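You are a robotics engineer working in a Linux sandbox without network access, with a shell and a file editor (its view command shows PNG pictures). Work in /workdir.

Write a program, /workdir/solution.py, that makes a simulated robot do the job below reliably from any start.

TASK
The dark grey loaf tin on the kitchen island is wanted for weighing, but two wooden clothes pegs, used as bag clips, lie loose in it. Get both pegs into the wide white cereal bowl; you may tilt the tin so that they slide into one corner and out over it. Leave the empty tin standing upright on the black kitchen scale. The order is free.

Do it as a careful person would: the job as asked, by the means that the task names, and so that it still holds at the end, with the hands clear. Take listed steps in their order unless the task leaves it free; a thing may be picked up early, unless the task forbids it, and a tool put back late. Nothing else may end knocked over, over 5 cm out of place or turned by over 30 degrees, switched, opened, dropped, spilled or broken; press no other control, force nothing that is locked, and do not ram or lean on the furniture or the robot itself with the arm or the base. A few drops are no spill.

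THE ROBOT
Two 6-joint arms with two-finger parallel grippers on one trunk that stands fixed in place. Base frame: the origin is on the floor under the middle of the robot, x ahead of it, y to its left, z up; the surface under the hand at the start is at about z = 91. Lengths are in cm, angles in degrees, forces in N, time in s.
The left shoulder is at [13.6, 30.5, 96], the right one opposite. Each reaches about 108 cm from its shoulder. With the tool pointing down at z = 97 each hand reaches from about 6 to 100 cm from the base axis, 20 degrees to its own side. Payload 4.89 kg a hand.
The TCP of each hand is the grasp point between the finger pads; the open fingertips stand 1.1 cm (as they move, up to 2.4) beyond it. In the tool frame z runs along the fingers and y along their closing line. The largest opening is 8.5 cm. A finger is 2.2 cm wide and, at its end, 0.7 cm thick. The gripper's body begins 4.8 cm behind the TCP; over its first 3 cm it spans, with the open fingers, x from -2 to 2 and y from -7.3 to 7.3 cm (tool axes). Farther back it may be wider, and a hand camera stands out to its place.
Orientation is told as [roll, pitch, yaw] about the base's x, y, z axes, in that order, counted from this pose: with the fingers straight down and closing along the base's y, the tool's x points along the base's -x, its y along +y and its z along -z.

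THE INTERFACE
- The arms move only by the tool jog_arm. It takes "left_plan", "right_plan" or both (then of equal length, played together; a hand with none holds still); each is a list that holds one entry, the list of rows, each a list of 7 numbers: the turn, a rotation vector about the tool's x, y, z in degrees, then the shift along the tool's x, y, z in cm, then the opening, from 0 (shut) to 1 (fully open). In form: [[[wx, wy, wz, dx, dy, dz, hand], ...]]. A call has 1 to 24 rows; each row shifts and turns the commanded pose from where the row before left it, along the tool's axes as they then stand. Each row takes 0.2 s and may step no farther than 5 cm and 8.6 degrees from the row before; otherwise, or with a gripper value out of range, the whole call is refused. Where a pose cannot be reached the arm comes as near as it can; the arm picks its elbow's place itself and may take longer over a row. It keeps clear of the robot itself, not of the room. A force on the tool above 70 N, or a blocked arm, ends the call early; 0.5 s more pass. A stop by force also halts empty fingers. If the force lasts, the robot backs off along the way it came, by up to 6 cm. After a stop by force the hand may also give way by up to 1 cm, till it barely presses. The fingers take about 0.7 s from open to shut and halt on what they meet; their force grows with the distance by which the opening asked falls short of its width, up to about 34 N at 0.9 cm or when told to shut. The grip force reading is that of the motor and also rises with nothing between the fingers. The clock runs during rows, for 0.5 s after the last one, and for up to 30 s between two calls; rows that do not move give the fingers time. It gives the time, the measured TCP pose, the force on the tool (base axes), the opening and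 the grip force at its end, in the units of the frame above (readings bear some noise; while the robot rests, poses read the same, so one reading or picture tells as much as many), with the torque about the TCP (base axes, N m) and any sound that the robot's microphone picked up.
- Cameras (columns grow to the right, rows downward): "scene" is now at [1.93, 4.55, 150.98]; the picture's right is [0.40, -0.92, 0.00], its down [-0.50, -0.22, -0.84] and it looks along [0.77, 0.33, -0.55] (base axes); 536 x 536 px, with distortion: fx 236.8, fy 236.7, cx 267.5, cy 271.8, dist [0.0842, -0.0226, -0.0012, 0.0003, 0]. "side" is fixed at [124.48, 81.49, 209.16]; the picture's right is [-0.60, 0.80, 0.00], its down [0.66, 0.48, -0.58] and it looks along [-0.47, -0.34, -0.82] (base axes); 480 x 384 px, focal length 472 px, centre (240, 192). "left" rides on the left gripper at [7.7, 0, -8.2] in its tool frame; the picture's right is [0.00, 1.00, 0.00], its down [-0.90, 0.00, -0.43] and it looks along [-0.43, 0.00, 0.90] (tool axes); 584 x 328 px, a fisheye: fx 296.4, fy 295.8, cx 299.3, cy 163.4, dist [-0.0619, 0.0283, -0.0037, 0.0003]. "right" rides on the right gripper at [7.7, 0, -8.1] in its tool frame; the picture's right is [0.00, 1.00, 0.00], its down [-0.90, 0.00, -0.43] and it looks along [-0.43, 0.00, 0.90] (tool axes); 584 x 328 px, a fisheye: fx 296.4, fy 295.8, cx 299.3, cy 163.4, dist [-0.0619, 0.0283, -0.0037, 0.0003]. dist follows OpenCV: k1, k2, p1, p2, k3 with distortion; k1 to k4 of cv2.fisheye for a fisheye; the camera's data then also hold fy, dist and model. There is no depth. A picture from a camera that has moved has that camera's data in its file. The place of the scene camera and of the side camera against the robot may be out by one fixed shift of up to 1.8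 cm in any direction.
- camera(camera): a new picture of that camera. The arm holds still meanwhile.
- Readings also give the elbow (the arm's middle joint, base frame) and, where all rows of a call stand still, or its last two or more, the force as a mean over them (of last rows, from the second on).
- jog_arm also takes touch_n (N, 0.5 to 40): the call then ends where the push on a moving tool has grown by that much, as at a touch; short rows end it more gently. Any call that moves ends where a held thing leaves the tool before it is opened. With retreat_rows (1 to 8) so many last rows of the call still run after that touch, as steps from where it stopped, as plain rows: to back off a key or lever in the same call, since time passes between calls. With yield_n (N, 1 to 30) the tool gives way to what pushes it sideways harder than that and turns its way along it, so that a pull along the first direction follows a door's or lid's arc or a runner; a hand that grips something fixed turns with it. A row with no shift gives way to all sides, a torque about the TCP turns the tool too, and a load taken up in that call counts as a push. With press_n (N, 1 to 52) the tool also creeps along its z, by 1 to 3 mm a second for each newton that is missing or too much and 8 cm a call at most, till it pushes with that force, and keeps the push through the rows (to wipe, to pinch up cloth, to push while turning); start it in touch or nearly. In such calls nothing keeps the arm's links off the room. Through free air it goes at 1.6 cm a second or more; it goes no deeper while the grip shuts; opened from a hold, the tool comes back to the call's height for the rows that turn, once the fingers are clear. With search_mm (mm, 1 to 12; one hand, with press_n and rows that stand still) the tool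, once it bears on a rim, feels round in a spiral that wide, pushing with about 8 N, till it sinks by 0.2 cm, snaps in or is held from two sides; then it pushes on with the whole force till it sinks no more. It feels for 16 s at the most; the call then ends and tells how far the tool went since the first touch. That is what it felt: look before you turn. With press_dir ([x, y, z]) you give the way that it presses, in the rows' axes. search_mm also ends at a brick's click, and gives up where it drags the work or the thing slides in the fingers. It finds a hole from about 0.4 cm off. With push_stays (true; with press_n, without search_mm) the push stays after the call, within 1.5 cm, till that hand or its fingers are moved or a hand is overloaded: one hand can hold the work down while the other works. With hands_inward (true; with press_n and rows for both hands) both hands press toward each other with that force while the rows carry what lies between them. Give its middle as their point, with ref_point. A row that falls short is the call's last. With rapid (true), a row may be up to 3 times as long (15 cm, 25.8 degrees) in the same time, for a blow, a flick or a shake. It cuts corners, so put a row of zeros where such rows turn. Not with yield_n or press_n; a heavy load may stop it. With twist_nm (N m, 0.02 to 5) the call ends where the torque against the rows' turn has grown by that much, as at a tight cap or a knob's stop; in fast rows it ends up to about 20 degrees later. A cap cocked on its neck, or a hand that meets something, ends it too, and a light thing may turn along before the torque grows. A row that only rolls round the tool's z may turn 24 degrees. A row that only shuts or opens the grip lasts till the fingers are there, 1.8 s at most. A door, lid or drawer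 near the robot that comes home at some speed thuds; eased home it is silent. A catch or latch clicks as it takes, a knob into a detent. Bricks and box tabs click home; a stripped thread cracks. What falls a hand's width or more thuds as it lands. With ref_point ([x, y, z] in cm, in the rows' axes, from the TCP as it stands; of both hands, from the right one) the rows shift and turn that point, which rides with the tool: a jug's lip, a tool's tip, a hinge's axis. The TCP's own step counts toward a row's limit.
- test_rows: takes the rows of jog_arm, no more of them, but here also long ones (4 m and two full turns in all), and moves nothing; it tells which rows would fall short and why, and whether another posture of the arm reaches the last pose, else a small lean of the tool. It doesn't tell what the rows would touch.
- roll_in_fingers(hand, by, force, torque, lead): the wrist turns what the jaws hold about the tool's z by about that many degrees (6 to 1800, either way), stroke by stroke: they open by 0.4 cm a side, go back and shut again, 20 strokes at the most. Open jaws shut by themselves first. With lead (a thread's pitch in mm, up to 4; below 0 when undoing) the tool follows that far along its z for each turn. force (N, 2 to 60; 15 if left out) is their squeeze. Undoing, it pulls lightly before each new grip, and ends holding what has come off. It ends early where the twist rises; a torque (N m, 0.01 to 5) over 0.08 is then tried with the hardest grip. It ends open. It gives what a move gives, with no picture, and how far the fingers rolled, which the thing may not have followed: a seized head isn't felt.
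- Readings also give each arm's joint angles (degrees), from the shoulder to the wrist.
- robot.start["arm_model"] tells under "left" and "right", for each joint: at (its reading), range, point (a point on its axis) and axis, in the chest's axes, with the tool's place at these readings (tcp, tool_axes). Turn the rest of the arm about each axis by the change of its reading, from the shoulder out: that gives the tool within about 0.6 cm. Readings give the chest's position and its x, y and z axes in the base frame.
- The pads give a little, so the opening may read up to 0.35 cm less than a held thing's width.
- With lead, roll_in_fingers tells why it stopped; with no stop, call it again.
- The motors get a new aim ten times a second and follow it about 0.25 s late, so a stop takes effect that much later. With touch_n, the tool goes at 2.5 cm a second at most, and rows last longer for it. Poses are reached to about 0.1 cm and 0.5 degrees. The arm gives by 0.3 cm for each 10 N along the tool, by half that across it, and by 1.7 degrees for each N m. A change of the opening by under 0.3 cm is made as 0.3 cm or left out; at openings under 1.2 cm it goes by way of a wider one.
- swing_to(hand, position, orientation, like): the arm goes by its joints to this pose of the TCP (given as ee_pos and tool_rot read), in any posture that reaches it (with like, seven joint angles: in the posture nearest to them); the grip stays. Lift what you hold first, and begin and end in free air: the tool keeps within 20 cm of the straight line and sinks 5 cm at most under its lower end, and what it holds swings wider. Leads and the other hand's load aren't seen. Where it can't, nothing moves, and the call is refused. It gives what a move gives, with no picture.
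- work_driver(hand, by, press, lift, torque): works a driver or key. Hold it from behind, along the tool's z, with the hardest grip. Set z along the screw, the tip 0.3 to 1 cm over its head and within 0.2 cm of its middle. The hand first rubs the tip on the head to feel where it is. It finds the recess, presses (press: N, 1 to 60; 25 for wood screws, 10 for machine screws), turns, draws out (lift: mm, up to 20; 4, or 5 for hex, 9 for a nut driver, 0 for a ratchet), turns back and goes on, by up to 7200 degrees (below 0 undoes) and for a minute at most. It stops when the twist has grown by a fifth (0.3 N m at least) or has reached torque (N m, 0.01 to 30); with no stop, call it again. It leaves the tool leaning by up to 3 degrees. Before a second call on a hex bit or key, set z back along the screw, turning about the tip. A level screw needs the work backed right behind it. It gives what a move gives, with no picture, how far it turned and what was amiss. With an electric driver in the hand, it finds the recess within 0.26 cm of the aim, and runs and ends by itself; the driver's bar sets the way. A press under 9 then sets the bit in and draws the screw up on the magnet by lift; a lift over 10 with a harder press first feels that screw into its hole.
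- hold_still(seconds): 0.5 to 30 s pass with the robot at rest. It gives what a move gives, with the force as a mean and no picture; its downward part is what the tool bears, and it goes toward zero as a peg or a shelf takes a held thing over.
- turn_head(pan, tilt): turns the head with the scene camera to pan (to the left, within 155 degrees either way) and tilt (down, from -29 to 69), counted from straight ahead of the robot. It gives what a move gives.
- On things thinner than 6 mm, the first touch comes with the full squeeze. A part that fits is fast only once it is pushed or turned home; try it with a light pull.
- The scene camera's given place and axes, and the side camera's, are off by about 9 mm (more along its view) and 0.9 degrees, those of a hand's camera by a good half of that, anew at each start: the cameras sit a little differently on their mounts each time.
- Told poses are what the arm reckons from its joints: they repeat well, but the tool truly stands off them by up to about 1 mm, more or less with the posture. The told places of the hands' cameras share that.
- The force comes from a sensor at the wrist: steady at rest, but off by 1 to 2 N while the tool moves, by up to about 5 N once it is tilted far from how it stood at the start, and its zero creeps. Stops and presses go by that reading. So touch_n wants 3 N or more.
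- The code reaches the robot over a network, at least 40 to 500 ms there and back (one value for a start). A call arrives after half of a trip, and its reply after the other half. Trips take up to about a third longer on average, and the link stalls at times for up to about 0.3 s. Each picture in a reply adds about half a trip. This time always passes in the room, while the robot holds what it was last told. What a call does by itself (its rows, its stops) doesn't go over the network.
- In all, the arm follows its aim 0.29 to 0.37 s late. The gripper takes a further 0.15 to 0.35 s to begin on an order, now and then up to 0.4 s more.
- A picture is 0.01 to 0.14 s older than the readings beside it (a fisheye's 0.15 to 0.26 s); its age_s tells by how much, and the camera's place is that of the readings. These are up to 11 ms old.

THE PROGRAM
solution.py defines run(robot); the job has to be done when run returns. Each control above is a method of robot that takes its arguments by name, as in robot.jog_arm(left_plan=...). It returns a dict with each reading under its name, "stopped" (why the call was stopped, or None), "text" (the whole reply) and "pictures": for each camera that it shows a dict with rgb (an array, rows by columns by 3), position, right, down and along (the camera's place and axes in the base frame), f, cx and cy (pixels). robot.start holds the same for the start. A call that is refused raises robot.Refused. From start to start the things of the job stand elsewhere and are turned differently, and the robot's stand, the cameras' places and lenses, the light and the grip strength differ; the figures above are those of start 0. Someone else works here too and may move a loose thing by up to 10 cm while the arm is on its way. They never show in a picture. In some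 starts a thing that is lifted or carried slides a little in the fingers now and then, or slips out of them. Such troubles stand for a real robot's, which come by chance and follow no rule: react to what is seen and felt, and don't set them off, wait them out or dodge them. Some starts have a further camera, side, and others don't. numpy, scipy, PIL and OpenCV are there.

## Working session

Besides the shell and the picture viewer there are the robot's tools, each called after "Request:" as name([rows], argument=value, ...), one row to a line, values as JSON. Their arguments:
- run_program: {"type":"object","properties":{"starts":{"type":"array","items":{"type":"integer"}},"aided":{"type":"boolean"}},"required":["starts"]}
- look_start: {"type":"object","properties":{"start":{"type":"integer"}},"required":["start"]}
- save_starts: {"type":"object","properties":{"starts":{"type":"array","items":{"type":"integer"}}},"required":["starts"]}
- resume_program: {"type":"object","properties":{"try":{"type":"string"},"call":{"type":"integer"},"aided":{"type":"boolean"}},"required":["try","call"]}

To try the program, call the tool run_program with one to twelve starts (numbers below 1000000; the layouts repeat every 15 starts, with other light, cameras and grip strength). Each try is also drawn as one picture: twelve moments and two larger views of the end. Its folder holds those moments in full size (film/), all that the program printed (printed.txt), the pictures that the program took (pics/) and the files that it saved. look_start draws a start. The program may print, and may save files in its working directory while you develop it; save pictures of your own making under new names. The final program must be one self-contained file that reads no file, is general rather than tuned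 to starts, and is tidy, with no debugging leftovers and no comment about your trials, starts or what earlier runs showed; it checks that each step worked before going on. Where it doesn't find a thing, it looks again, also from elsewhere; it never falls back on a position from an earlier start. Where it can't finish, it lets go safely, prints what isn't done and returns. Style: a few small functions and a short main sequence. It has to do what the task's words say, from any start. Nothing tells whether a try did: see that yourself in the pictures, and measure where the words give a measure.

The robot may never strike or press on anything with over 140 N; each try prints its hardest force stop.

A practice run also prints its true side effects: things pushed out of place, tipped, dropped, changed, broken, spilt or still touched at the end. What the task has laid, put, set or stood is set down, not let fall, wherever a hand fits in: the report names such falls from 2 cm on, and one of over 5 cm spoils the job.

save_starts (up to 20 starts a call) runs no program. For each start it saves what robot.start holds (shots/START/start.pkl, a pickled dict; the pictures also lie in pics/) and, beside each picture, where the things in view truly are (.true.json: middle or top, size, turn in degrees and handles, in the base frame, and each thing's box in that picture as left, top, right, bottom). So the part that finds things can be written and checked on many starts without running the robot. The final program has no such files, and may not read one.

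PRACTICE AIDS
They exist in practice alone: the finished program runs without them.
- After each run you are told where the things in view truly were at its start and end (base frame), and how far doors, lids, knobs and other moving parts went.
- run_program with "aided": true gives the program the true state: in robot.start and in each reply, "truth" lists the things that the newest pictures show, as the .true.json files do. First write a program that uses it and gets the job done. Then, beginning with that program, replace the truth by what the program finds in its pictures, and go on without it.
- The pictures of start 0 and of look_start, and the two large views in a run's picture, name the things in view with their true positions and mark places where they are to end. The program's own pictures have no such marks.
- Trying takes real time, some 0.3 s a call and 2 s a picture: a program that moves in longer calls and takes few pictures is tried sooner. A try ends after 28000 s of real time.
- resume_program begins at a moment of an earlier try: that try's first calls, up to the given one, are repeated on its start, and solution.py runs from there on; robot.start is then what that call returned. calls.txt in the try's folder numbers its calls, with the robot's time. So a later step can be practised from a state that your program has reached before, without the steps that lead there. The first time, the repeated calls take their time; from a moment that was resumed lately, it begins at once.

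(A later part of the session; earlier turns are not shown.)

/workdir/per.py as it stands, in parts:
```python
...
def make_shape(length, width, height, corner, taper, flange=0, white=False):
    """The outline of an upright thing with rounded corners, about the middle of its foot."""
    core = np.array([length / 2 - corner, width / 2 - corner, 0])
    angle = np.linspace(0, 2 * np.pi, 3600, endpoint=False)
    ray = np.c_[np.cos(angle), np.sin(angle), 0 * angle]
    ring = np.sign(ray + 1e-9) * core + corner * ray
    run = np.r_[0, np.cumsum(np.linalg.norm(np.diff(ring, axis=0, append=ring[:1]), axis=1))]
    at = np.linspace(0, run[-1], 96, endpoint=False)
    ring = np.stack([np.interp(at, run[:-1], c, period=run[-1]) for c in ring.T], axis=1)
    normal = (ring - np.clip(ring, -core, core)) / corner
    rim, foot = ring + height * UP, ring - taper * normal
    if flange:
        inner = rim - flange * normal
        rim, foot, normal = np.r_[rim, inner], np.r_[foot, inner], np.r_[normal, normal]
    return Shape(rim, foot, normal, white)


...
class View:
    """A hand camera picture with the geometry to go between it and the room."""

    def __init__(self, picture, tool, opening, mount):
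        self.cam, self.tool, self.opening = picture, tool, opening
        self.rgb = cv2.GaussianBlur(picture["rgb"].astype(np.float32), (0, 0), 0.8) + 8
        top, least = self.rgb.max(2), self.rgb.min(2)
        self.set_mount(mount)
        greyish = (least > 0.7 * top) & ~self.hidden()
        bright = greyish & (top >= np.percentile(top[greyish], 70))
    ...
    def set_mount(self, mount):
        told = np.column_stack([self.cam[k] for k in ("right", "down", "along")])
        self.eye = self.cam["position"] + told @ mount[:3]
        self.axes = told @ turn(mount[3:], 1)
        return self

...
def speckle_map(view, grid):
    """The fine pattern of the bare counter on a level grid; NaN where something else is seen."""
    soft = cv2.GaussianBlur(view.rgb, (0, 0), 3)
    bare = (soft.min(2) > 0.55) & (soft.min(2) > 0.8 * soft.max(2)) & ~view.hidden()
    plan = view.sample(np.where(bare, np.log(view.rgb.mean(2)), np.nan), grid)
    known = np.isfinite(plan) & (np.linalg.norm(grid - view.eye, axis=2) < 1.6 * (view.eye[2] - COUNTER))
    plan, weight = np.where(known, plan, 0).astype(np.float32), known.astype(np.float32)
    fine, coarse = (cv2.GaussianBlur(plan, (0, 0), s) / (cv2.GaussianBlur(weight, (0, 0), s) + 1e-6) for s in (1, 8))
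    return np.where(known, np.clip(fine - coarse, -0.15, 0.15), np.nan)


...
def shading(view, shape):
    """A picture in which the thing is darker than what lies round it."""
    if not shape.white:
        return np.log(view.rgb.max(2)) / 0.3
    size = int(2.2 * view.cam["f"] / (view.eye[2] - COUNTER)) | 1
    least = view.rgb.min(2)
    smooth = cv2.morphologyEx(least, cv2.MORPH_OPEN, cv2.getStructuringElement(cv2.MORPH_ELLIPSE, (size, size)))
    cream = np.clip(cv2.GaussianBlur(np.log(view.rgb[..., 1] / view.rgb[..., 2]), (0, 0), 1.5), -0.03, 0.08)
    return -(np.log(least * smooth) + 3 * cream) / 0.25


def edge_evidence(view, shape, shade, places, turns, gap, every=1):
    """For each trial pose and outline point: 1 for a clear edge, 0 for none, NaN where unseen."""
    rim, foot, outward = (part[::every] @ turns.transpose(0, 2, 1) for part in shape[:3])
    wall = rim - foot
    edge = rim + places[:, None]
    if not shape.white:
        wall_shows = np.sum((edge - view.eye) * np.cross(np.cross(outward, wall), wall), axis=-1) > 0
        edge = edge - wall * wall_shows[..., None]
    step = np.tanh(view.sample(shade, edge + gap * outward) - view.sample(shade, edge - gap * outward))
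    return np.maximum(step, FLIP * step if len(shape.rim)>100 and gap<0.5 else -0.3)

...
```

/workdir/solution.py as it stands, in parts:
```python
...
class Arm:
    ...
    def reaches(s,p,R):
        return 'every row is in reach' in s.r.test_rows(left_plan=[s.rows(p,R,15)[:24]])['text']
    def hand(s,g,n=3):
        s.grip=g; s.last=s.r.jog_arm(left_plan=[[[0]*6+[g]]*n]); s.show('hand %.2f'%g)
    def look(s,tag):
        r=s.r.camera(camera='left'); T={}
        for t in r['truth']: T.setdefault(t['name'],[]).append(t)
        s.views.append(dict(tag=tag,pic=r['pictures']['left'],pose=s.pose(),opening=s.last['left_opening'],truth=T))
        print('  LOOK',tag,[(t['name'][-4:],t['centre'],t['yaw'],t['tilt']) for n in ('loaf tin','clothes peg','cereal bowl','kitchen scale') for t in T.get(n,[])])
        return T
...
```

View /workdir/v/a.png

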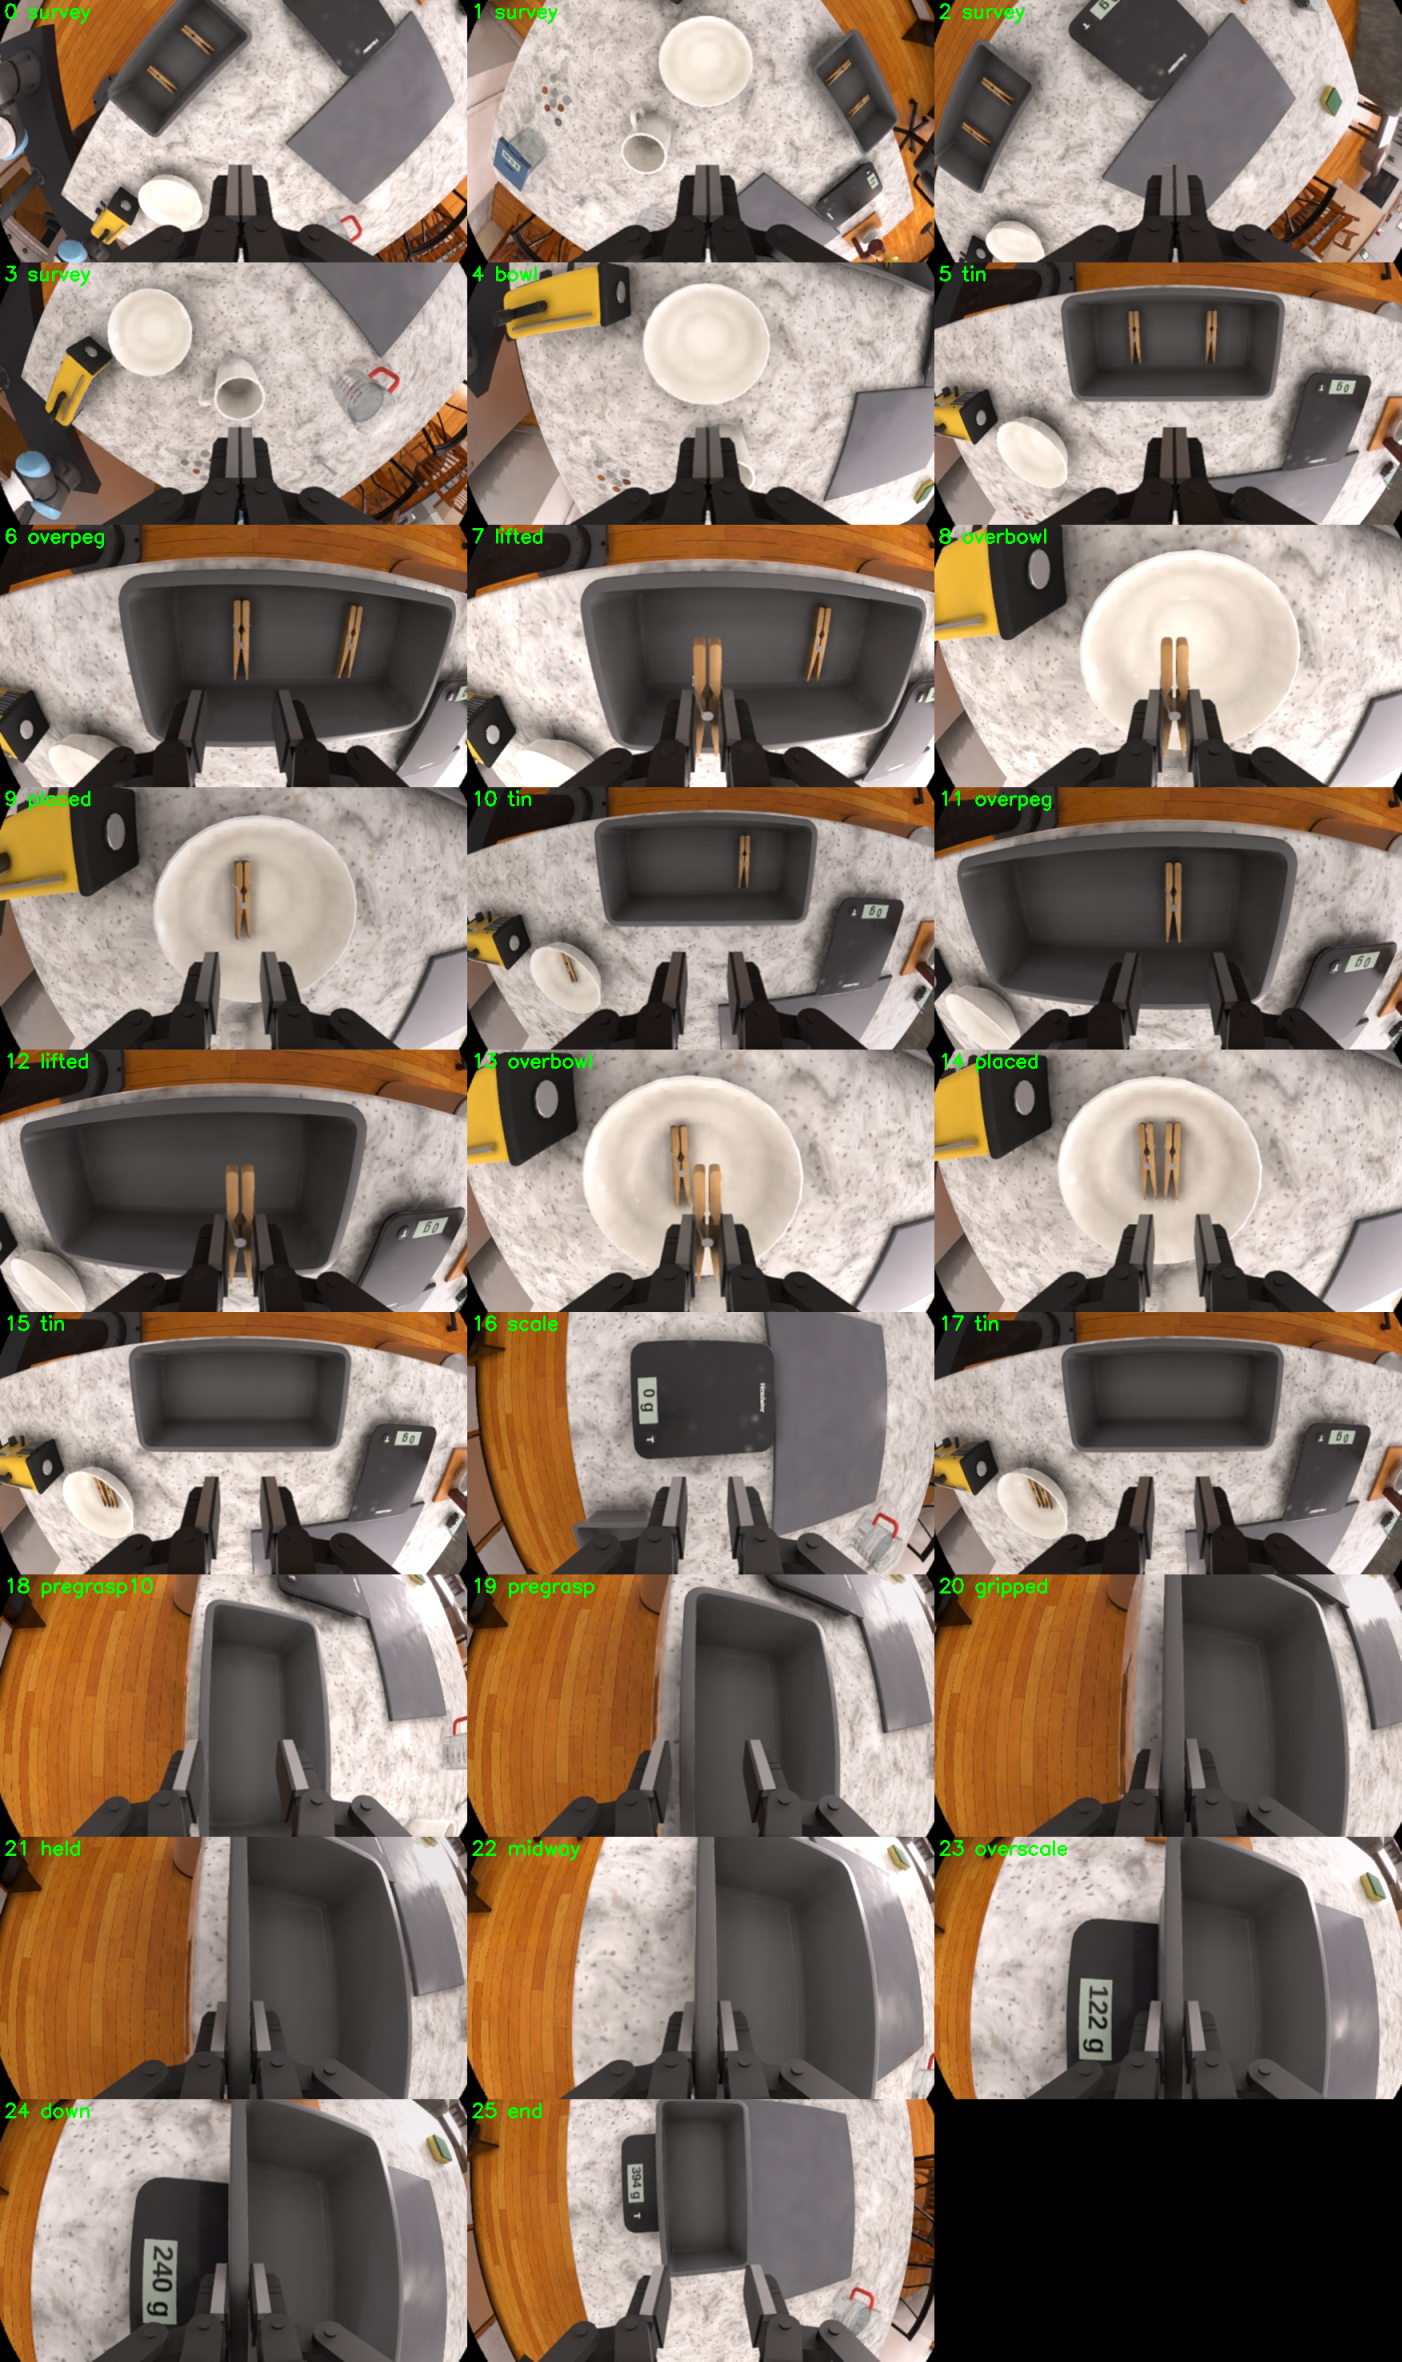

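```bash
cd /workdir && cat > final.py <<'EOF'
"""Put the two clothes pegs from the loaf tin into the cereal bowl and stand the tin on the kitchen scale.

The left arm does the work and its hand camera does the looking. Lengths are in cm, angles in degrees.
"""
import itertools
from collections import namedtuple

import cv2
import numpy as np
from numpy.linalg import norm
from scipy.ndimage import map_coordinates
from scipy.optimize import least_squares
from scipy.spatial.transform import Rotation

UP = np.array([0.0, 0.0, 1.0])
DOWN = np.diag([-1.0, 1.0, -1.0])  # the tool's axes with the fingers straight down
ARM_BASE = np.array([6.0, 42.0, 96.0])
CAMERA = np.array([7.7, 0.0, -8.2])  # in the tool's frame, as is GAZE
GAZE = np.array([-0.25, 0.0, 0.968])  # the middle of the picture's part that the fingers leave free
FULL_OPENING, FINGERTIP = 8.5, 2.3
COUNTER = 91.0
PEG_TOP = COUNTER + 1.3
OVER_RIMS = COUNTER + 12
OVER_ALL = COUNTER + 21

# Where the camera is aimed to search the counter, as (x, y, heading of the hand).
STATIONS = [(75, 35, -90), (65, 10, 0), (100, 40, -90), (75, 5, -90)]
FURTHER_STATIONS = [(60, 50, -45), (90, 55, -135), (95, 15, -45), (55, -10, 0)]

Pose = namedtuple("Pose", "p R")
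Shape = namedtuple("Shape", "name height rim foot outward flange white")
Fit = namedtuple("Fit", "pose quality seen")
Strip = namedtuple("Strip", "pose length width area")


class Trouble(Exception):
    """A step that cannot be finished."""


# Geometry

def turn(axis, degrees):
    return Rotation.from_rotvec(np.radians(degrees) * np.asarray(axis, float)).as_matrix()


def placed(pose, points):
    return pose.p + np.asarray(points) @ pose.R.T


def compose(outer, inner):
    return Pose(placed(outer, inner.p), outer.R @ inner.R)


def inverse(pose):
    return Pose(-pose.R.T @ pose.p, pose.R.T)


def shifted(pose, shift):
    return Pose(pose.p + shift, pose.R)


def at_height(pose, z):
    return shifted(pose, (z - pose.p[2]) * UP)


def apart(a, b):
    return norm((a.p - b.p)[:2])


def bearing(direction):
    return np.degrees(np.arctan2(direction[1], direction[0]))


def upright(pose, z):
    return Pose(at_height(pose, z).p, turn(UP, bearing(pose.R[:, 0])))


def pointing_down(along):
    """Fingers down with the tool's x on a line, the way round that suits the left wrist."""
    return turn(UP, (bearing(along) + 150) % 180 - 150) @ DOWN


def make_shape(name, length, width, height, corner, taper, flange=0, white=False):
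    """The outline of an upright thing with rounded corners, about the middle of its foot."""
    core = np.array([length / 2 - corner, width / 2 - corner, 0])
    angle = np.linspace(0, 2 * np.pi, 3600, endpoint=False)
    ray = np.c_[np.cos(angle), np.sin(angle), 0 * angle]
    ring = np.sign(ray + 1e-9) * core + corner * ray
    way = np.r_[0, np.cumsum(norm(np.diff(ring, axis=0, append=ring[:1]), axis=1))]
    evenly = np.linspace(0, way[-1], 96, endpoint=False)
    ring = np.stack([np.interp(evenly, way[:-1], c, period=way[-1]) for c in ring.T], axis=1)
    outward = (ring - np.clip(ring, -core, core)) / corner
    rim, foot = ring + height * UP, ring - taper * outward
    if flange:
        inner = rim - flange * outward
        rim, foot, outward = np.r_[rim, inner], np.r_[foot, inner], np.r_[outward, outward]
    return Shape(name, height, rim, foot, outward, flange, white)


TIN = make_shape("tin", 24.8, 12.8, 7, 1.5, 1.8, flange=0.7)
BOWL = make_shape("bowl", 14.9, 14.9, 6.1, 7.45, 5, white=True)
SCALE = make_shape("scale", 19.9, 15.8, 3, 2.0, 0.8)  # its x points to the display


def gripper_boxes(opening):
    """The fingers, knuckles and palm as (x, y, z) ranges in the tool's frame, for the side of positive y."""
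    half = opening / 2
    return np.array([[(-1.1, 1.1), (half - 0.1, half + 1.5), (-5, 2.4)],
                     [(-1.6, 1.6), (half - 0.1, half + 2.8), (-6, -1.4)],
                     [(-1.8, 1.8), (0, 7.3), (-7, -4.0)]])


# Seeing

class View:
    """A hand camera picture with the geometry to go between it and the room."""

    def __init__(self, picture, tool, opening, mount):
        self.cam, self.tool, self.opening = picture, tool, opening
        self.rgb = cv2.GaussianBlur(picture["rgb"].astype(np.float32), (0, 0), 0.8) + 8
        self.set_mount(mount)
        most, least = self.rgb.max(2), self.rgb.min(2)
        greyish = (least > 0.7 * most) & ~self.hidden()
        bright = greyish & (most >= np.percentile(most[greyish], 70))
        self.rgb /= np.median(self.rgb[bright], axis=0)

    def set_mount(self, mount):
        told = np.column_stack([self.cam[k] for k in ("right", "down", "along")])
        self.eye = self.cam["position"] + told @ mount[:3]
        self.axes = told @ turn(mount[3:], 1)
        return self

    def bend(self, angle):
        return angle * np.polyval([*self.cam["dist"][::-1], 1], angle ** 2)

    def pixels(self, points):
        x, y, z = np.moveaxis((points - self.eye) @ self.axes, -1, 0)
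        r = np.hypot(x, y) + 1e-9
        k = self.bend(np.minimum(np.arctan2(r, z), 1.5)) / r
        return np.stack([self.cam["cx"] + self.cam["f"] * k * x, self.cam["cy"] + self.cam["fy"] * k * y], -1)

    def on_counter(self, pixels):
        xy = (pixels - [self.cam["cx"], self.cam["cy"]]) / [self.cam["f"], self.cam["fy"]]
        r = norm(xy, axis=1) + 1e-9
        angles = np.linspace(0, 1.5, 300)
        angle = np.interp(r, self.bend(angles), angles)
        rays = np.c_[xy * (np.sin(angle) / r)[:, None], np.cos(angle)] @ self.axes.T
        return self.eye + rays * ((COUNTER - self.eye[2]) / np.minimum(rays[:, 2], -1e-3))[:, None]

    def sample(self, image, points):
        uv = self.pixels(points)
        return map_coordinates(image, [uv[..., 1], uv[..., 0]], order=1, cval=np.nan)

    def hidden(self, tin=None):
        """The pixels that show the lens's dark corners, the gripper or a tin at the given pose."""
        rows, cols = np.indices(self.rgb.shape[:2])
        mask = (np.hypot(cols - self.cam["cx"], rows - self.cam["cy"]) > self.cam["f"] * 0.98).astype(np.uint8)
        solids = [placed(self.tool, np.array(list(itertools.product(*box))) * [1, side, 1])
                  for box in gripper_boxes(self.opening) for side in (-1, 1)]
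        if tin is not None:
            solids.append(placed(tin, np.r_[TIN.rim + 0.5 * TIN.outward, TIN.foot]))
        for solid in solids:
            cv2.fillConvexPoly(mask, cv2.convexHull(self.pixels(solid).astype(np.int32)), 1)
        return cv2.dilate(mask, np.ones((7, 7))) > 0


def level_grid(middle, half, cell, z):
    x, y = np.meshgrid(*(c + np.arange(-half, half, cell) for c in middle[:2]))
    return np.dstack([x, y, np.full_like(x, z)])


def speckle_map(view, grid):
    """The fine pattern of the bare counter on a level grid; NaN where something else is seen."""
    soft = cv2.GaussianBlur(view.rgb, (0, 0), 3)
    bare = (soft.min(2) > 0.55) & (soft.min(2) > 0.8 * soft.max(2)) & ~view.hidden()
    plan = view.sample(np.where(bare, np.log(view.rgb.mean(2)), np.nan), grid)
    known = np.isfinite(plan) & (norm(grid - view.eye, axis=2) < 1.6 * (view.eye[2] - COUNTER))
    plan, weight = np.where(known, plan, 0).astype(np.float32), known.astype(np.float32)
    fine, coarse = (cv2.GaussianBlur(plan, (0, 0), s) / (cv2.GaussianBlur(weight, (0, 0), s) + 1e-6) for s in (1, 8))
    return np.where(known, np.clip(fine - coarse, -0.15, 0.15), np.nan)


def speckle_matches(views, half=18, slack=22):
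    """For each pair of views, the pixels that show the same patches of the counter."""
    grid = level_grid(np.mean(STATIONS, axis=0), 52, 0.15, COUNTER)
    for (a, map_a), (b, map_b) in itertools.combinations([(v, speckle_map(v, grid)) for v in views], 2):
        both, map_b, found = np.isfinite(map_a + map_b), np.nan_to_num(map_b), []
        for i, j in itertools.product(range(half + slack, len(grid) - half - slack, half), repeat=2):
            patch, area = (np.s_[i - r:i + r + 1, j - r:j + r + 1] for r in (half, half + slack))
            if both[patch].mean() > 0.9:
                likeness = cv2.matchTemplate(map_b[area], np.nan_to_num(map_a[patch]), cv2.TM_CCOEFF_NORMED)
                _, best, _, (dj, di) = cv2.minMaxLoc(likeness)
                if best > 0.55:
                    found.append([a.pixels(grid[i, j]), b.pixels(grid[i + di - slack, j + dj - slack])])
        if found:
            yield a, b, np.array(found)


def calibrate(views):
    """The camera's shift and turn on its mount that make the views of the counter agree."""
    matches = list(speckle_matches(views))

    def misfit(mount):
        gaps = [(a.set_mount(mount).on_counter(uv[:, 0]) - b.set_mount(mount).on_counter(uv[:, 1])).ravel()
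                for a, b, uv in matches]
        return np.concatenate(gaps + [0.1 * mount])

    rough = least_squares(misfit, np.zeros(6), loss="soft_l1", f_scale=0.2).x
    return least_squares(misfit, rough, loss="cauchy", f_scale=0.1).x


def shading(view, shape):
    """A picture in which the thing is darker than what lies round it."""
    if not shape.white:
        return np.log(view.rgb.max(2)) / 0.3
    size = int(2.2 * view.cam["f"] / (view.eye[2] - COUNTER)) | 1
    least = view.rgb.min(2)
    smooth = cv2.morphologyEx(least, cv2.MORPH_OPEN, cv2.getStructuringElement(cv2.MORPH_ELLIPSE, (size, size)))
    cream = np.clip(cv2.GaussianBlur(np.log(view.rgb[..., 1] / view.rgb[..., 2]), (0, 0), 1.5), -0.03, 0.08)
    return -(np.log(least * smooth) + 3 * cream) / 0.25


def edge_evidence(view, shape, shade, places, turns, gap, every):
    """For each trial pose and outline point: 1 for a clear edge, 0 for none, NaN where unseen."""
    rim, foot, outward = (part[::every] @ turns.transpose(0, 2, 1) for part in (shape.rim, shape.foot, shape.outward))
    wall, edge = rim - foot, rim + places[:, None]
    if not shape.white:
        wall_shows = np.sum((edge - view.eye) * np.cross(np.cross(outward, wall), wall), axis=-1) > 0
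        edge = edge - wall * wall_shows[..., None]
    step = np.tanh(view.sample(shade, edge + gap * outward) - view.sample(shade, edge - gap * outward))
    may_shine = shape.flange and gap < 0.5
    return np.maximum(step, -0.5 * step if may_shine else -0.3)


def fit_outline(view, shape, guess, spread, cover=None, in_hand=False):
    """The pose that fits the outline best, within a spread of shifts and turns along the guess's axes."""
    shade = shading(view, shape)
    shade[view.hidden(cover)] = np.nan
    pivot = placed(inverse(guess), view.tool.p) if in_hand else np.zeros(3)

    def judge(trials, gap, every=1):
        turns = guess.R @ Rotation.from_rotvec(trials[:, 3:], degrees=True).as_matrix()
        places = placed(guess, trials[:, :3] + pivot) - turns @ pivot
        evidence = edge_evidence(view, shape, shade, places, turns, gap, every)
        return np.nan_to_num(evidence, nan=0.55 * in_hand).mean(1), evidence, places, turns

    rng = np.random.default_rng(0)
    spread, gap = np.array(spread, float), 0.6 if shape.white else 1.0
    jitter = np.minimum(spread / 2, gap * np.array([1, 1, 0.5, 3, 3, 6]))
    count = int(np.clip(np.prod(np.maximum(1, 2 * spread / (jitter + 1e-9))), 3000, 40000))
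    trials = rng.uniform(-1, 1, (count, 6)) * spread
    trials = trials[np.argsort(-judge(trials, gap, len(shape.rim) // 40 | 1)[0])]
    best = trials[np.sort(np.unique(trials[:, :3] // (2.5 * jitter[:3] + 1e-9), axis=0, return_index=True)[1])]
    for shrink in 0.78 ** np.arange(12):
        best = best[:max(2, int(30 * shrink)), None]
        steps = rng.normal(size=(len(best), 400 // len(best), 6)) * jitter * shrink
        trials = np.clip(np.concatenate([best, best + steps], axis=1), -spread, spread)
        scores = judge(trials.reshape(-1, 6), max(0.2, gap * shrink))[0].reshape(len(best), -1)
        best = trials[np.arange(len(best)), scores.argmax(1)][np.argsort(-scores.max(1))]
    _, (evidence,), (place,), (rotation,) = judge(best[:1], 0.25)
    seen = np.isfinite(evidence)
    return Fit(Pose(place, rotation), np.nansum(evidence) / max(1, seen.sum()), seen.mean())


def score(fit):
    return fit.quality * fit.seen


def locate_bowl(view, guess):
    fit = fit_outline(view, BOWL, guess, [12, 12, 0, 0, 0, 0])
    return fit.pose if fit.quality > 0.55 and fit.seen > 0.4 else None


def locate_tin(view, guess):
    """The tin near a guess: on the counter, on the scale, or leaning from one to the other."""
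    fit = max((fit_outline(view, TIN, upright(guess, z), [12, 12, 0, 0, 0, 40])
               for z in (COUNTER, COUNTER + SCALE.height)), key=score)
    leaning = fit_outline(view, TIN, upright(fit.pose, COUNTER + 1.5), [2.5, 2.5, 1.5, 20, 12, 6])
    if score(leaning) > score(fit) + 0.1:
        fit = leaning
    return fit.pose if fit.quality > 0.5 and fit.seen > 0.4 else None


def locate_scale(view, guess, tin):
    """The scale near a guess, even if partly under the tin; its pale display tells which way it faces."""
    fit = fit_outline(view, SCALE, guess, [12, 12, 0, 0, 0, 30], cover=tin)
    display = np.array(list(itertools.product(np.linspace(7.3, 8.5, 5), np.linspace(-3, 1.5, 15), [SCALE.height])))
    ways = [Pose(fit.pose.p, fit.pose.R @ turn(UP, angle)) for angle in (0, 180)]
    paleness = [np.median(np.nan_to_num(view.sample(view.rgb[..., 1], placed(way, display)))) for way in ways]
    shows = max(paleness) > 1.3 * min(paleness)
    return ways[np.argmax(paleness)] if shows and fit.quality > 0.6 and fit.seen > 0.15 else None


def wooden_strips(view, middle, half):
    """The patches of a peg's colour near a place."""
    red, green, blue = np.moveaxis(view.rgb, 2, 0)
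    wood = (red > 0.15) & (blue < 0.72 * red) & (blue > 0.2 * red) & (green > 0.55 * red) & (green < 0.9 * red)
    grid = level_grid(middle, half, 0.1, PEG_TOP)
    plan = (view.sample((wood & ~view.hidden()).astype(np.float32), grid) > 0.5).astype(np.uint8)
    plan = cv2.morphologyEx(plan, cv2.MORPH_CLOSE, cv2.getStructuringElement(cv2.MORPH_ELLIPSE, (7, 7)))
    for contour in cv2.findContours(plan, cv2.RETR_EXTERNAL, cv2.CHAIN_APPROX_SIMPLE)[0]:
        (col, row), (a, b), angle = cv2.minAreaRect(contour)
        area = cv2.contourArea(contour) / 100
        if area > 2:
            pose = Pose(grid[0, 0] + [col / 10, row / 10, 0], turn(UP, angle + 90 * (b > a)))
            yield Strip(pose, max(a, b) / 10, min(a, b) / 10, area)


def single_pegs(view, middle, half):
    """The poses of the lone pegs near a place, the nearest first."""
    poses = [s.pose for s in wooden_strips(view, middle, half) if 5.8 < s.length < 8.5 and 0.8 < s.width < 2.4]
    return sorted(poses, key=lambda pose: norm(pose.p - middle))


def inside(shape, pose, point):
    offset = placed(inverse(pose), point)
    return bool(np.all(np.sum((offset - shape.rim) * shape.outward, axis=1) < -0.5))


# Moving

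class Arm:
    """One arm with its gripper and hand camera."""

    def __init__(self, robot, side):
        self.robot, self.side, self.reply = robot, side, robot.start
        self.asked_opening, self.mount, self.gripped_at = FULL_OPENING, np.zeros(6), None

    @property
    def pose(self):
        tool_rot = Rotation.from_euler("xyz", self.reply[f"{self.side}_tool_rot"], degrees=True)
        return Pose(np.array(self.reply[f"{self.side}_ee_pos"]), tool_rot.as_matrix() @ DOWN)

    @property
    def opening(self):
        return self.reply[f"{self.side}_opening"]

    @property
    def holds(self):
        return self.asked_opening == 0 and self.opening > 0.3

    def rows(self, goal, step):
        start = self.pose
        a, b = (Rotation.from_matrix(pose.R @ DOWN).as_rotvec(degrees=True) for pose in (start, goal))
        count = int(max(norm(goal.p - start.p), norm(b - a) / 2) / step) + 1
        turns = Rotation.from_rotvec(np.linspace(a, b, count + 1), degrees=True).as_matrix() @ DOWN
        return [np.r_[Rotation.from_matrix(before.T @ after).as_rotvec(degrees=True),
                      before.T @ (goal.p - start.p) / count, self.asked_opening / FULL_OPENING].tolist()
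                for before, after in zip(turns, turns[1:])]

    def play(self, rows, **guard):
        for i in range(0, len(rows), 24):
            self.reply = self.robot.jog_arm(**{f"{self.side}_plan": [rows[i:i + 24]]}, **guard)
            if self.reply["stopped"]:
                return False
        return True

    def move(self, goal, step=4.0, **guard):
        """Go straight to a pose; False if stopped on the way."""
        return self.play(self.rows(goal, step), **guard)

    def rise(self, z):
        if self.pose.p[2] < z - 0.5:
            self.move(at_height(self.pose, z), step=2.5)

    def set_opening(self, opening):
        self.asked_opening = opening
        self.play([[0] * 6 + [opening / FULL_OPENING]] * 3)

    def grip(self):
        self.set_opening(0)
        self.gripped_at = self.pose

    def reaches(self, goal):
        return "every row is in reach" in self.robot.test_rows(**{f"{self.side}_plan": [self.rows(goal, 15)]})["text"]

    def reachable(self, goal, pivot=(0, 0, 0)):
        """The goal, leaned outward about a point of the tool's frame as little as the reach allows."""
        out = turn(UP, bearing(goal.p - ARM_BASE))[:, 0]
        for lean in range(0, 50, 5):
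            leaned = turn(np.cross(out, UP), lean) @ goal.R
            pose = Pose(placed(goal, pivot) - leaned @ pivot, leaned)
            if self.reaches(shifted(pose, 2 * out)):
                return pose
        raise Trouble("a place is out of reach")

    def look(self):
        self.reply = self.robot.hold_still(seconds=0.5)
        return View(self.robot.camera(camera=self.side)["pictures"][self.side], self.pose, self.opening, self.mount)

    def look_at(self, point, rotation, distance):
        aim = CAMERA + distance * GAZE
        self.rise(OVER_ALL)
        self.move(self.reachable(Pose(point - rotation @ aim, rotation), aim))
        return self.look()


class Scene:
    """Where the things are, kept up to date by looking."""

    def __init__(self, arm):
        self.arm, self.known = arm, {}
        arm.set_opening(0)
        self.overview = self.survey(STATIONS)
        arm.mount = calibrate([view for _, view in self.overview])

    def survey(self, stations):
        spots = [Pose(np.array([x, y, COUNTER]), turn(UP, heading)) for x, y, heading in stations]
        return [(spot, self.arm.look_at(spot.p, spot.R @ DOWN, 45)) for spot in spots]

    def surveys(self):
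        yield [(spot, view.set_mount(self.arm.mount)) for spot, view in self.overview]
        yield self.survey(FURTHER_STATIONS)
        yield self.survey(STATIONS)

    def guesses(self, shape):
        """Where a thing was last seen, then its likeliest places in ever more views of the counter."""
        if shape.name in self.known:
            yield self.known[shape.name]
        for views in self.surveys():
            fits = [fit_outline(view, shape, spot, [32, 32, 0, 0, 0, 0 if shape.white else 90]) for spot, view in views]
            yield from (fit.pose for fit in sorted(fits, key=score, reverse=True) if score(fit) > 0.35)

    def locate(self, shape, view, guess):
        if shape is SCALE:
            pose = locate_scale(view, guess, self.known.get(TIN.name))
        else:
            pose = (locate_tin if shape is TIN else locate_bowl)(view, guess)
        if pose is not None:
            self.known[shape.name] = pose
        return pose

    def find(self, shape):
        """A thing's pose from a close look, and that view."""
        for guess in self.guesses(shape):
            for _ in range(3):
                view = self.arm.look_at(guess.p + shape.height * UP, pointing_down(guess.R[:, 1]), 33 - shape.height)
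                pose = self.locate(shape, view, guess)
                if pose is None:
                    break
                if apart(pose, guess) < 3:
                    return pose, view
                guess = pose
        raise Trouble(f"the {shape.name} was not found")

    def contents(self, shape):
        pose, view = self.find(shape)
        return [s for s in wooden_strips(view, pose.p, 13) if inside(shape, pose, s.pose.p)]

    def stray_peg(self):
        """A peg outside the bowl that two views from different sides show at the same place."""
        bowl, tin = self.known[BOWL.name], self.known[TIN.name]
        between = [(*(bowl.p + tin.p)[:2] / 2, heading) for heading in (-90, 0)]
        for station in between + STATIONS + FURTHER_STATIONS:
            (spot, view), = self.survey([station])
            for guess in single_pegs(view, spot.p, 35):
                if not inside(BOWL, bowl, guess.p):
                    close = self.arm.look_at(guess.p, pointing_down(guess.R[:, 0]), 32)
                    for peg in single_pegs(close, guess.p, 8):
                        if apart(peg, guess) < 1.2:
                            return peg
        raise Trouble("a peg was not found")


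# The pegs

def pick_peg(arm, peg):
    """Take a peg across its middle, just off the floor that it lies on; False if it is not held then."""
    hover = arm.reachable(Pose(at_height(peg, OVER_RIMS).p, pointing_down(peg.R[:, 0])))
    arm.set_opening(3.4)
    arm.move(at_height(hover, OVER_ALL))
    arm.move(hover)
    again = single_pegs(arm.look(), peg.p, 8)
    if not again or apart(again[0], peg) > 1:
        return False
    grasp = Pose(again[0].p, hover.R)
    if arm.move(at_height(grasp, PEG_TOP + FINGERTIP + 1), step=0.5, touch_n=5):
        arm.move(at_height(grasp, COUNTER + 1), step=0.3, touch_n=4)
    if arm.pose.p[2] - FINGERTIP > PEG_TOP - 0.4:
        return False
    arm.move(shifted(arm.pose, 0.35 * UP))
    arm.grip()
    arm.rise(OVER_RIMS)
    return arm.holds


def free_spot(bowl, others, hand):
    """Where to hover over the bowl, so that the peg comes to lie beside any other."""
    rotation = pointing_down(others[0].pose.R[:, 0] if others else hand.R[:, 0])
    across = (others[0].pose.p - bowl.p) @ rotation[:, 1] if others else 1.2
    return at_height(Pose(bowl.p + (across - np.copysign(2.4, across)) * rotation[:, 1], rotation), OVER_RIMS)


def lay_peg(scene, others):
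    """Carry the held peg over the bowl, lower it until it touches and let go."""
    arm, bowl = scene.arm, scene.known[BOWL.name]
    spot = shifted(free_spot(bowl, others, arm.pose), -bowl.p)
    for _ in range(5):
        hover = arm.reachable(shifted(spot, bowl.p))
        arm.move(hover)
        before, bowl = bowl, scene.locate(BOWL, arm.look(), bowl) or scene.find(BOWL)[0]
        if not arm.holds:
            return
        if apart(bowl, before) > 1 or apart(arm.pose, hover) > 1:
            continue
        if arm.move(at_height(hover, PEG_TOP + FINGERTIP + 2), step=0.5, touch_n=5):
            arm.move(at_height(hover, COUNTER + 1), step=0.3, touch_n=4)
            arm.set_opening(arm.opening + 0.8)
            return
        arm.rise(OVER_RIMS)
    raise Trouble("a peg could not be lowered into the bowl")


def move_pegs(scene):
    for _ in range(10):
        in_bowl, in_tin = scene.contents(BOWL), scene.contents(TIN)
        if not in_tin and (len(in_bowl) > 1 or sum(strip.area for strip in in_bowl) > 12.5):
            return
        if pick_peg(scene.arm, in_tin[0].pose if in_tin else scene.stray_peg()):
            lay_peg(scene, in_bowl)
    raise Trouble("a peg could not be picked up")


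# The tin

WALL_LEAN = 17
WALL_GRIPS = [(38, 1.0), (42, 2.0), (45, 3.5)]  # the hand's pitch along the wall and its way back from the middle
CARRY_HEIGHT = COUNTER + SCALE.height + 3


def on_pan(scale, tin):
    """The pose of the tin on the middle of the pan, lengthwise to the display, turned as little as may be."""
    quarter = np.copysign(90, scale.R[:, 1] @ tin.R[:, 0])
    return compose(scale, Pose(np.array([-1.5, 0, SCALE.height]), turn(UP, quarter)))


def wall_grip(arm, tin, goal):
    """The tool's pose in the tin's frame for a grip on its near long wall that reaches both places.

    The hand is pitched along the wall, so that the pads' length bears the tin's overhang.
    """
    ahead, aside = np.sign((tin.p - ARM_BASE) @ tin.R[:, :2]) * [1, -1]
    for pitch, back in WALL_GRIPS:
        rotation = turn([1, 0, 0], -aside * WALL_LEAN) @ turn([0, 1, 0], -ahead * pitch) @ np.diag([ahead, -ahead, -1])
        grip = Pose(np.array([-ahead * back, aside * 5.8, TIN.height - 1.45]), rotation)
        if all(arm.reaches(compose(at_height(pose, CARRY_HEIGHT + 2), grip)) for pose in (tin, goal)):
            return grip
    raise Trouble("the tin or the scale is out of reach")


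def off_the_wall(tool, distance):
    """The tool drawn back up the slope of the wall between its fingers."""
    slope = UP - tool.R[2, 1] * tool.R[:, 1]
    return shifted(tool, distance * slope / norm(slope))


def take_tin(scene, tin, grip):
    """Shut the fingers on the tin's wall; False if the tin has moved or is not held."""
    arm = scene.arm
    arm.set_opening(4)
    arm.move(at_height(compose(tin, grip), OVER_ALL))
    arm.move(off_the_wall(compose(tin, grip), 6.5))
    again = scene.locate(TIN, arm.look(), tin)
    if again is None or apart(again, tin) > 1 or again.R[:, 0] @ tin.R[:, 0] < np.cos(np.radians(5)):
        return False
    if arm.move(compose(tin, grip), step=0.5, touch_n=6):
        arm.grip()
    return arm.holds and arm.opening < 1.6


def carry_tin(scene, grip):
    """Bring the tin over the pan in stages, making up for sliding in the fingers; False if that fails."""
    arm, hold = scene.arm, inverse(grip)
    arm.rise(CARRY_HEIGHT + grip.p[2])
    for _ in range(8):
        view = arm.look()
        if not arm.holds:
            return False
        tin = fit_outline(view, TIN, compose(view.tool, hold), [2.5, 0.5, 1.5, 10, 10, 3], in_hand=True).pose
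        hold, scene.known[TIN.name] = compose(inverse(view.tool), tin), tin
        scale = scene.known[SCALE.name]
        if apart(tin, on_pan(scale, tin)) < 3:
            scale = scene.locate(SCALE, view, scale)
            if scale is None or apart(tin, on_pan(scale, tin)) < 1:
                return scale is not None
        goal, sag = on_pan(scale, tin), tin.p[2] - placed(tin, TIN.foot)[:, 2].min()
        stage = tin.p + (goal.p - tin.p) * min(1, 18 / apart(goal, tin))
        rotation = goal.R @ grip.R
        arm.move(shifted(at_height(Pose(stage, rotation), CARRY_HEIGHT + sag), -rotation @ hold.p), step=2.5)
    return False


def set_down(arm, depth):
    """Lower the hand until what it holds is borne from below; False if nothing is there."""
    return not arm.move(shifted(arm.pose, -depth * UP), step=0.2, touch_n=6)


def release(arm):
    arm.set_opening(4)
    arm.move(off_the_wall(arm.pose, 6.5), step=1.5)


def put_back(arm):
    """Stand whatever is held where it was taken from, and draw the hand back."""
    if arm.holds:
        arm.move(at_height(arm.gripped_at, max(arm.pose.p[2], arm.gripped_at.p[2])), step=2.5)
        set_down(arm, arm.pose.p[2] - arm.gripped_at.p[2] + SCALE.height)
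    release(arm)


def stands_on_pan(scene, tin):
    scale = scene.known.get(SCALE.name)
    return scale is not None and tin.R[2, 2] > 0.997 and norm((tin.p - on_pan(scale, tin).p) * [1, 1, 2]) < 2.5


def move_tin(scene):
    arm = scene.arm
    for _ in range(6):
        tin, _ = scene.find(TIN)
        if stands_on_pan(scene, tin):
            return
        scale, _ = scene.find(SCALE)
        grip = wall_grip(arm, tin, on_pan(scale, tin))
        if take_tin(scene, tin, grip) and carry_tin(scene, grip) and set_down(arm, 6):
            release(arm)
        else:
            put_back(arm)
    raise Trouble("the tin could not be stood on the pan")


def run(robot):
    steps = [(move_pegs, "both pegs into the bowl"), (move_tin, "the empty tin upright onto the scale")]
    arm, idle = Arm(robot, "left"), Arm(robot, "right")
    try:
        idle.move(Pose(np.array([idle.pose.p[0], -35, idle.pose.p[2] + 5]), idle.pose.R))
        scene = Scene(arm)
        while steps:
            steps[0][0](scene)
            steps.pop(0)
        print("Done: both pegs lie in the bowl and the empty tin stands on the scale.")
    except (Trouble, robot.Refused) as trouble:
        put_back(arm)
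        arm.rise(OVER_ALL)
        print(f"Stopped, as {trouble}. Not done: {'; '.join(job for _, job in steps)}.")
EOF
cat > dev_tail.py <<'EOF'


# ---- development logging (not part of the final file)
import pickle as _pk, functools as _ft, sys as _sys, traceback as _tb
np.set_printoptions(suppress=True,precision=2,linewidth=200)
_LOG=open('log.txt','w'); _log=_ft.partial(print,file=_LOG,flush=True); _V=[]
def _fmt(x):
    if isinstance(x,Pose): return 'P(%s yaw%.0f tilt%.0f)'%(x.p.round(2),bearing(x.R[:,0]),np.degrees(np.arccos(min(1,abs(x.R[2,2])))))
    if isinstance(x,Fit): return '%s q%.2f s%.2f'%(_fmt(x.pose),x.quality,x.seen)
    if isinstance(x,Strip): return '%s l%.1f w%.1f a%.1f'%(_fmt(x.pose),*x[1:])
    if isinstance(x,(list,tuple)): return '['+', '.join(map(_fmt,x))+']'
    if isinstance(x,View): return 'view'
    return str(x)
def _wrap(owner,name):
    f=owner[name] if isinstance(owner,dict) else getattr(owner,name)
    def g(*a,**k):
        r=f(*a,**k); _log('   =',name,[x.name for x in a if isinstance(x,Shape)] or '',_fmt(r)); return r
    if isinstance(owner,dict): owner[name]=g
    else: setattr(owner,name,g)
for _n in 'fit_outline calibrate single_pegs pick_peg lay_peg take_tin carry_tin set_down put_back stands_on_pan wall_grip locate_scale peg_grasp drag_peg'.split():
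    if _n in globals(): _wrap(globals(),_n)
for _n in 'contents stray_peg'.split(): _wrap(Scene,_n)
_play=Arm.play
def _p(s,rows,**g):
    r=_play(s,rows,**g); L=s.reply
    _log('play',L['t'],len(rows),g or '',L['left_ee_pos'],L['left_tool_rot'],'F',L['left_ft_force'],'op',L['left_opening'],'el',L['left_joint angles'][3],'STOP' if L['stopped'] else '')
    if L['stopped'] and 'changed by as much' not in L['stopped'] or 'sound' in L['text'] or 'short' in L['text'] or 'heard' in L['text']: _log('!!',[l for l in L['text'].split('\n') if not l.startswith(('left_','right_','chest','head','left j','t:'))])
    return r
Arm.play=_p
_look=Arm.look
def _l(s):
    v=_look(s); tag=_sys._getframe(1).f_code.co_name
    _V.append(dict(tag=tag,pic=v.cam,pose=tuple(v.tool),opening=v.opening,mount=s.mount)); _log('LOOK',len(_V)-1,tag,'F',s.reply['left_ft_force']); return v
Arm.look=_l
_run=run
def run(robot):
    try: _run(robot)
    finally: _pk.dump(_V,open('views.pkl','wb'))
EOF
cat final.py dev_tail.py > solution.py; wc -l final.py
python3 - <<'EOF'
import final as F, numpy as np
from final import *
np.set_printoptions(suppress=True,precision=3)
def wall_rot(n,t,th,al):
    a=np.radians(al); dn=-UP*np.cos(a)-n*np.sin(a); th=np.radians(th)
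    z=dn*np.cos(th)+t*np.sin(th); x=t*np.cos(th)-dn*np.sin(th)
    return np.c_[x,np.cross(z,x),z]
class A:
    def reaches(s,p): return True
for yaw in (45,225,135,-45):
    tin=Pose(np.array([64.3,40.4,91]),turn(UP,yaw)); g=compose(tin,wall_grip(A(),tin,tin))
    u=turn(UP,45 if yaw%180==45 else -45)[:,0]; v=np.cross(UP,u)*(1 if yaw%180==45 else -1)
    print(g.p, np.abs(g.R-wall_rot(v,u,38,17)).max(), off_the_wall(g,6.5).p-g.p)
print(inside(TIN,tin,tin.p+[3,-3,1]),inside(TIN,tin,tin.p+[5,5,1]))
EOF
```

```text
644 final.py
[59.492 43.794 96.55 ] 2.220446049250313e-16 [-1.344  1.344  6.216]
[59.492 43.794 96.55 ] 2.220446049250313e-16 [-1.344  1.344  6.216]
[59.492 37.006 96.55 ] 2.220446049250313e-16 [-1.344 -1.344  6.216]
[59.492 37.006 96.55 ] 2.220446049250313e-16 [-1.344 -1.344  6.216]
True False
```

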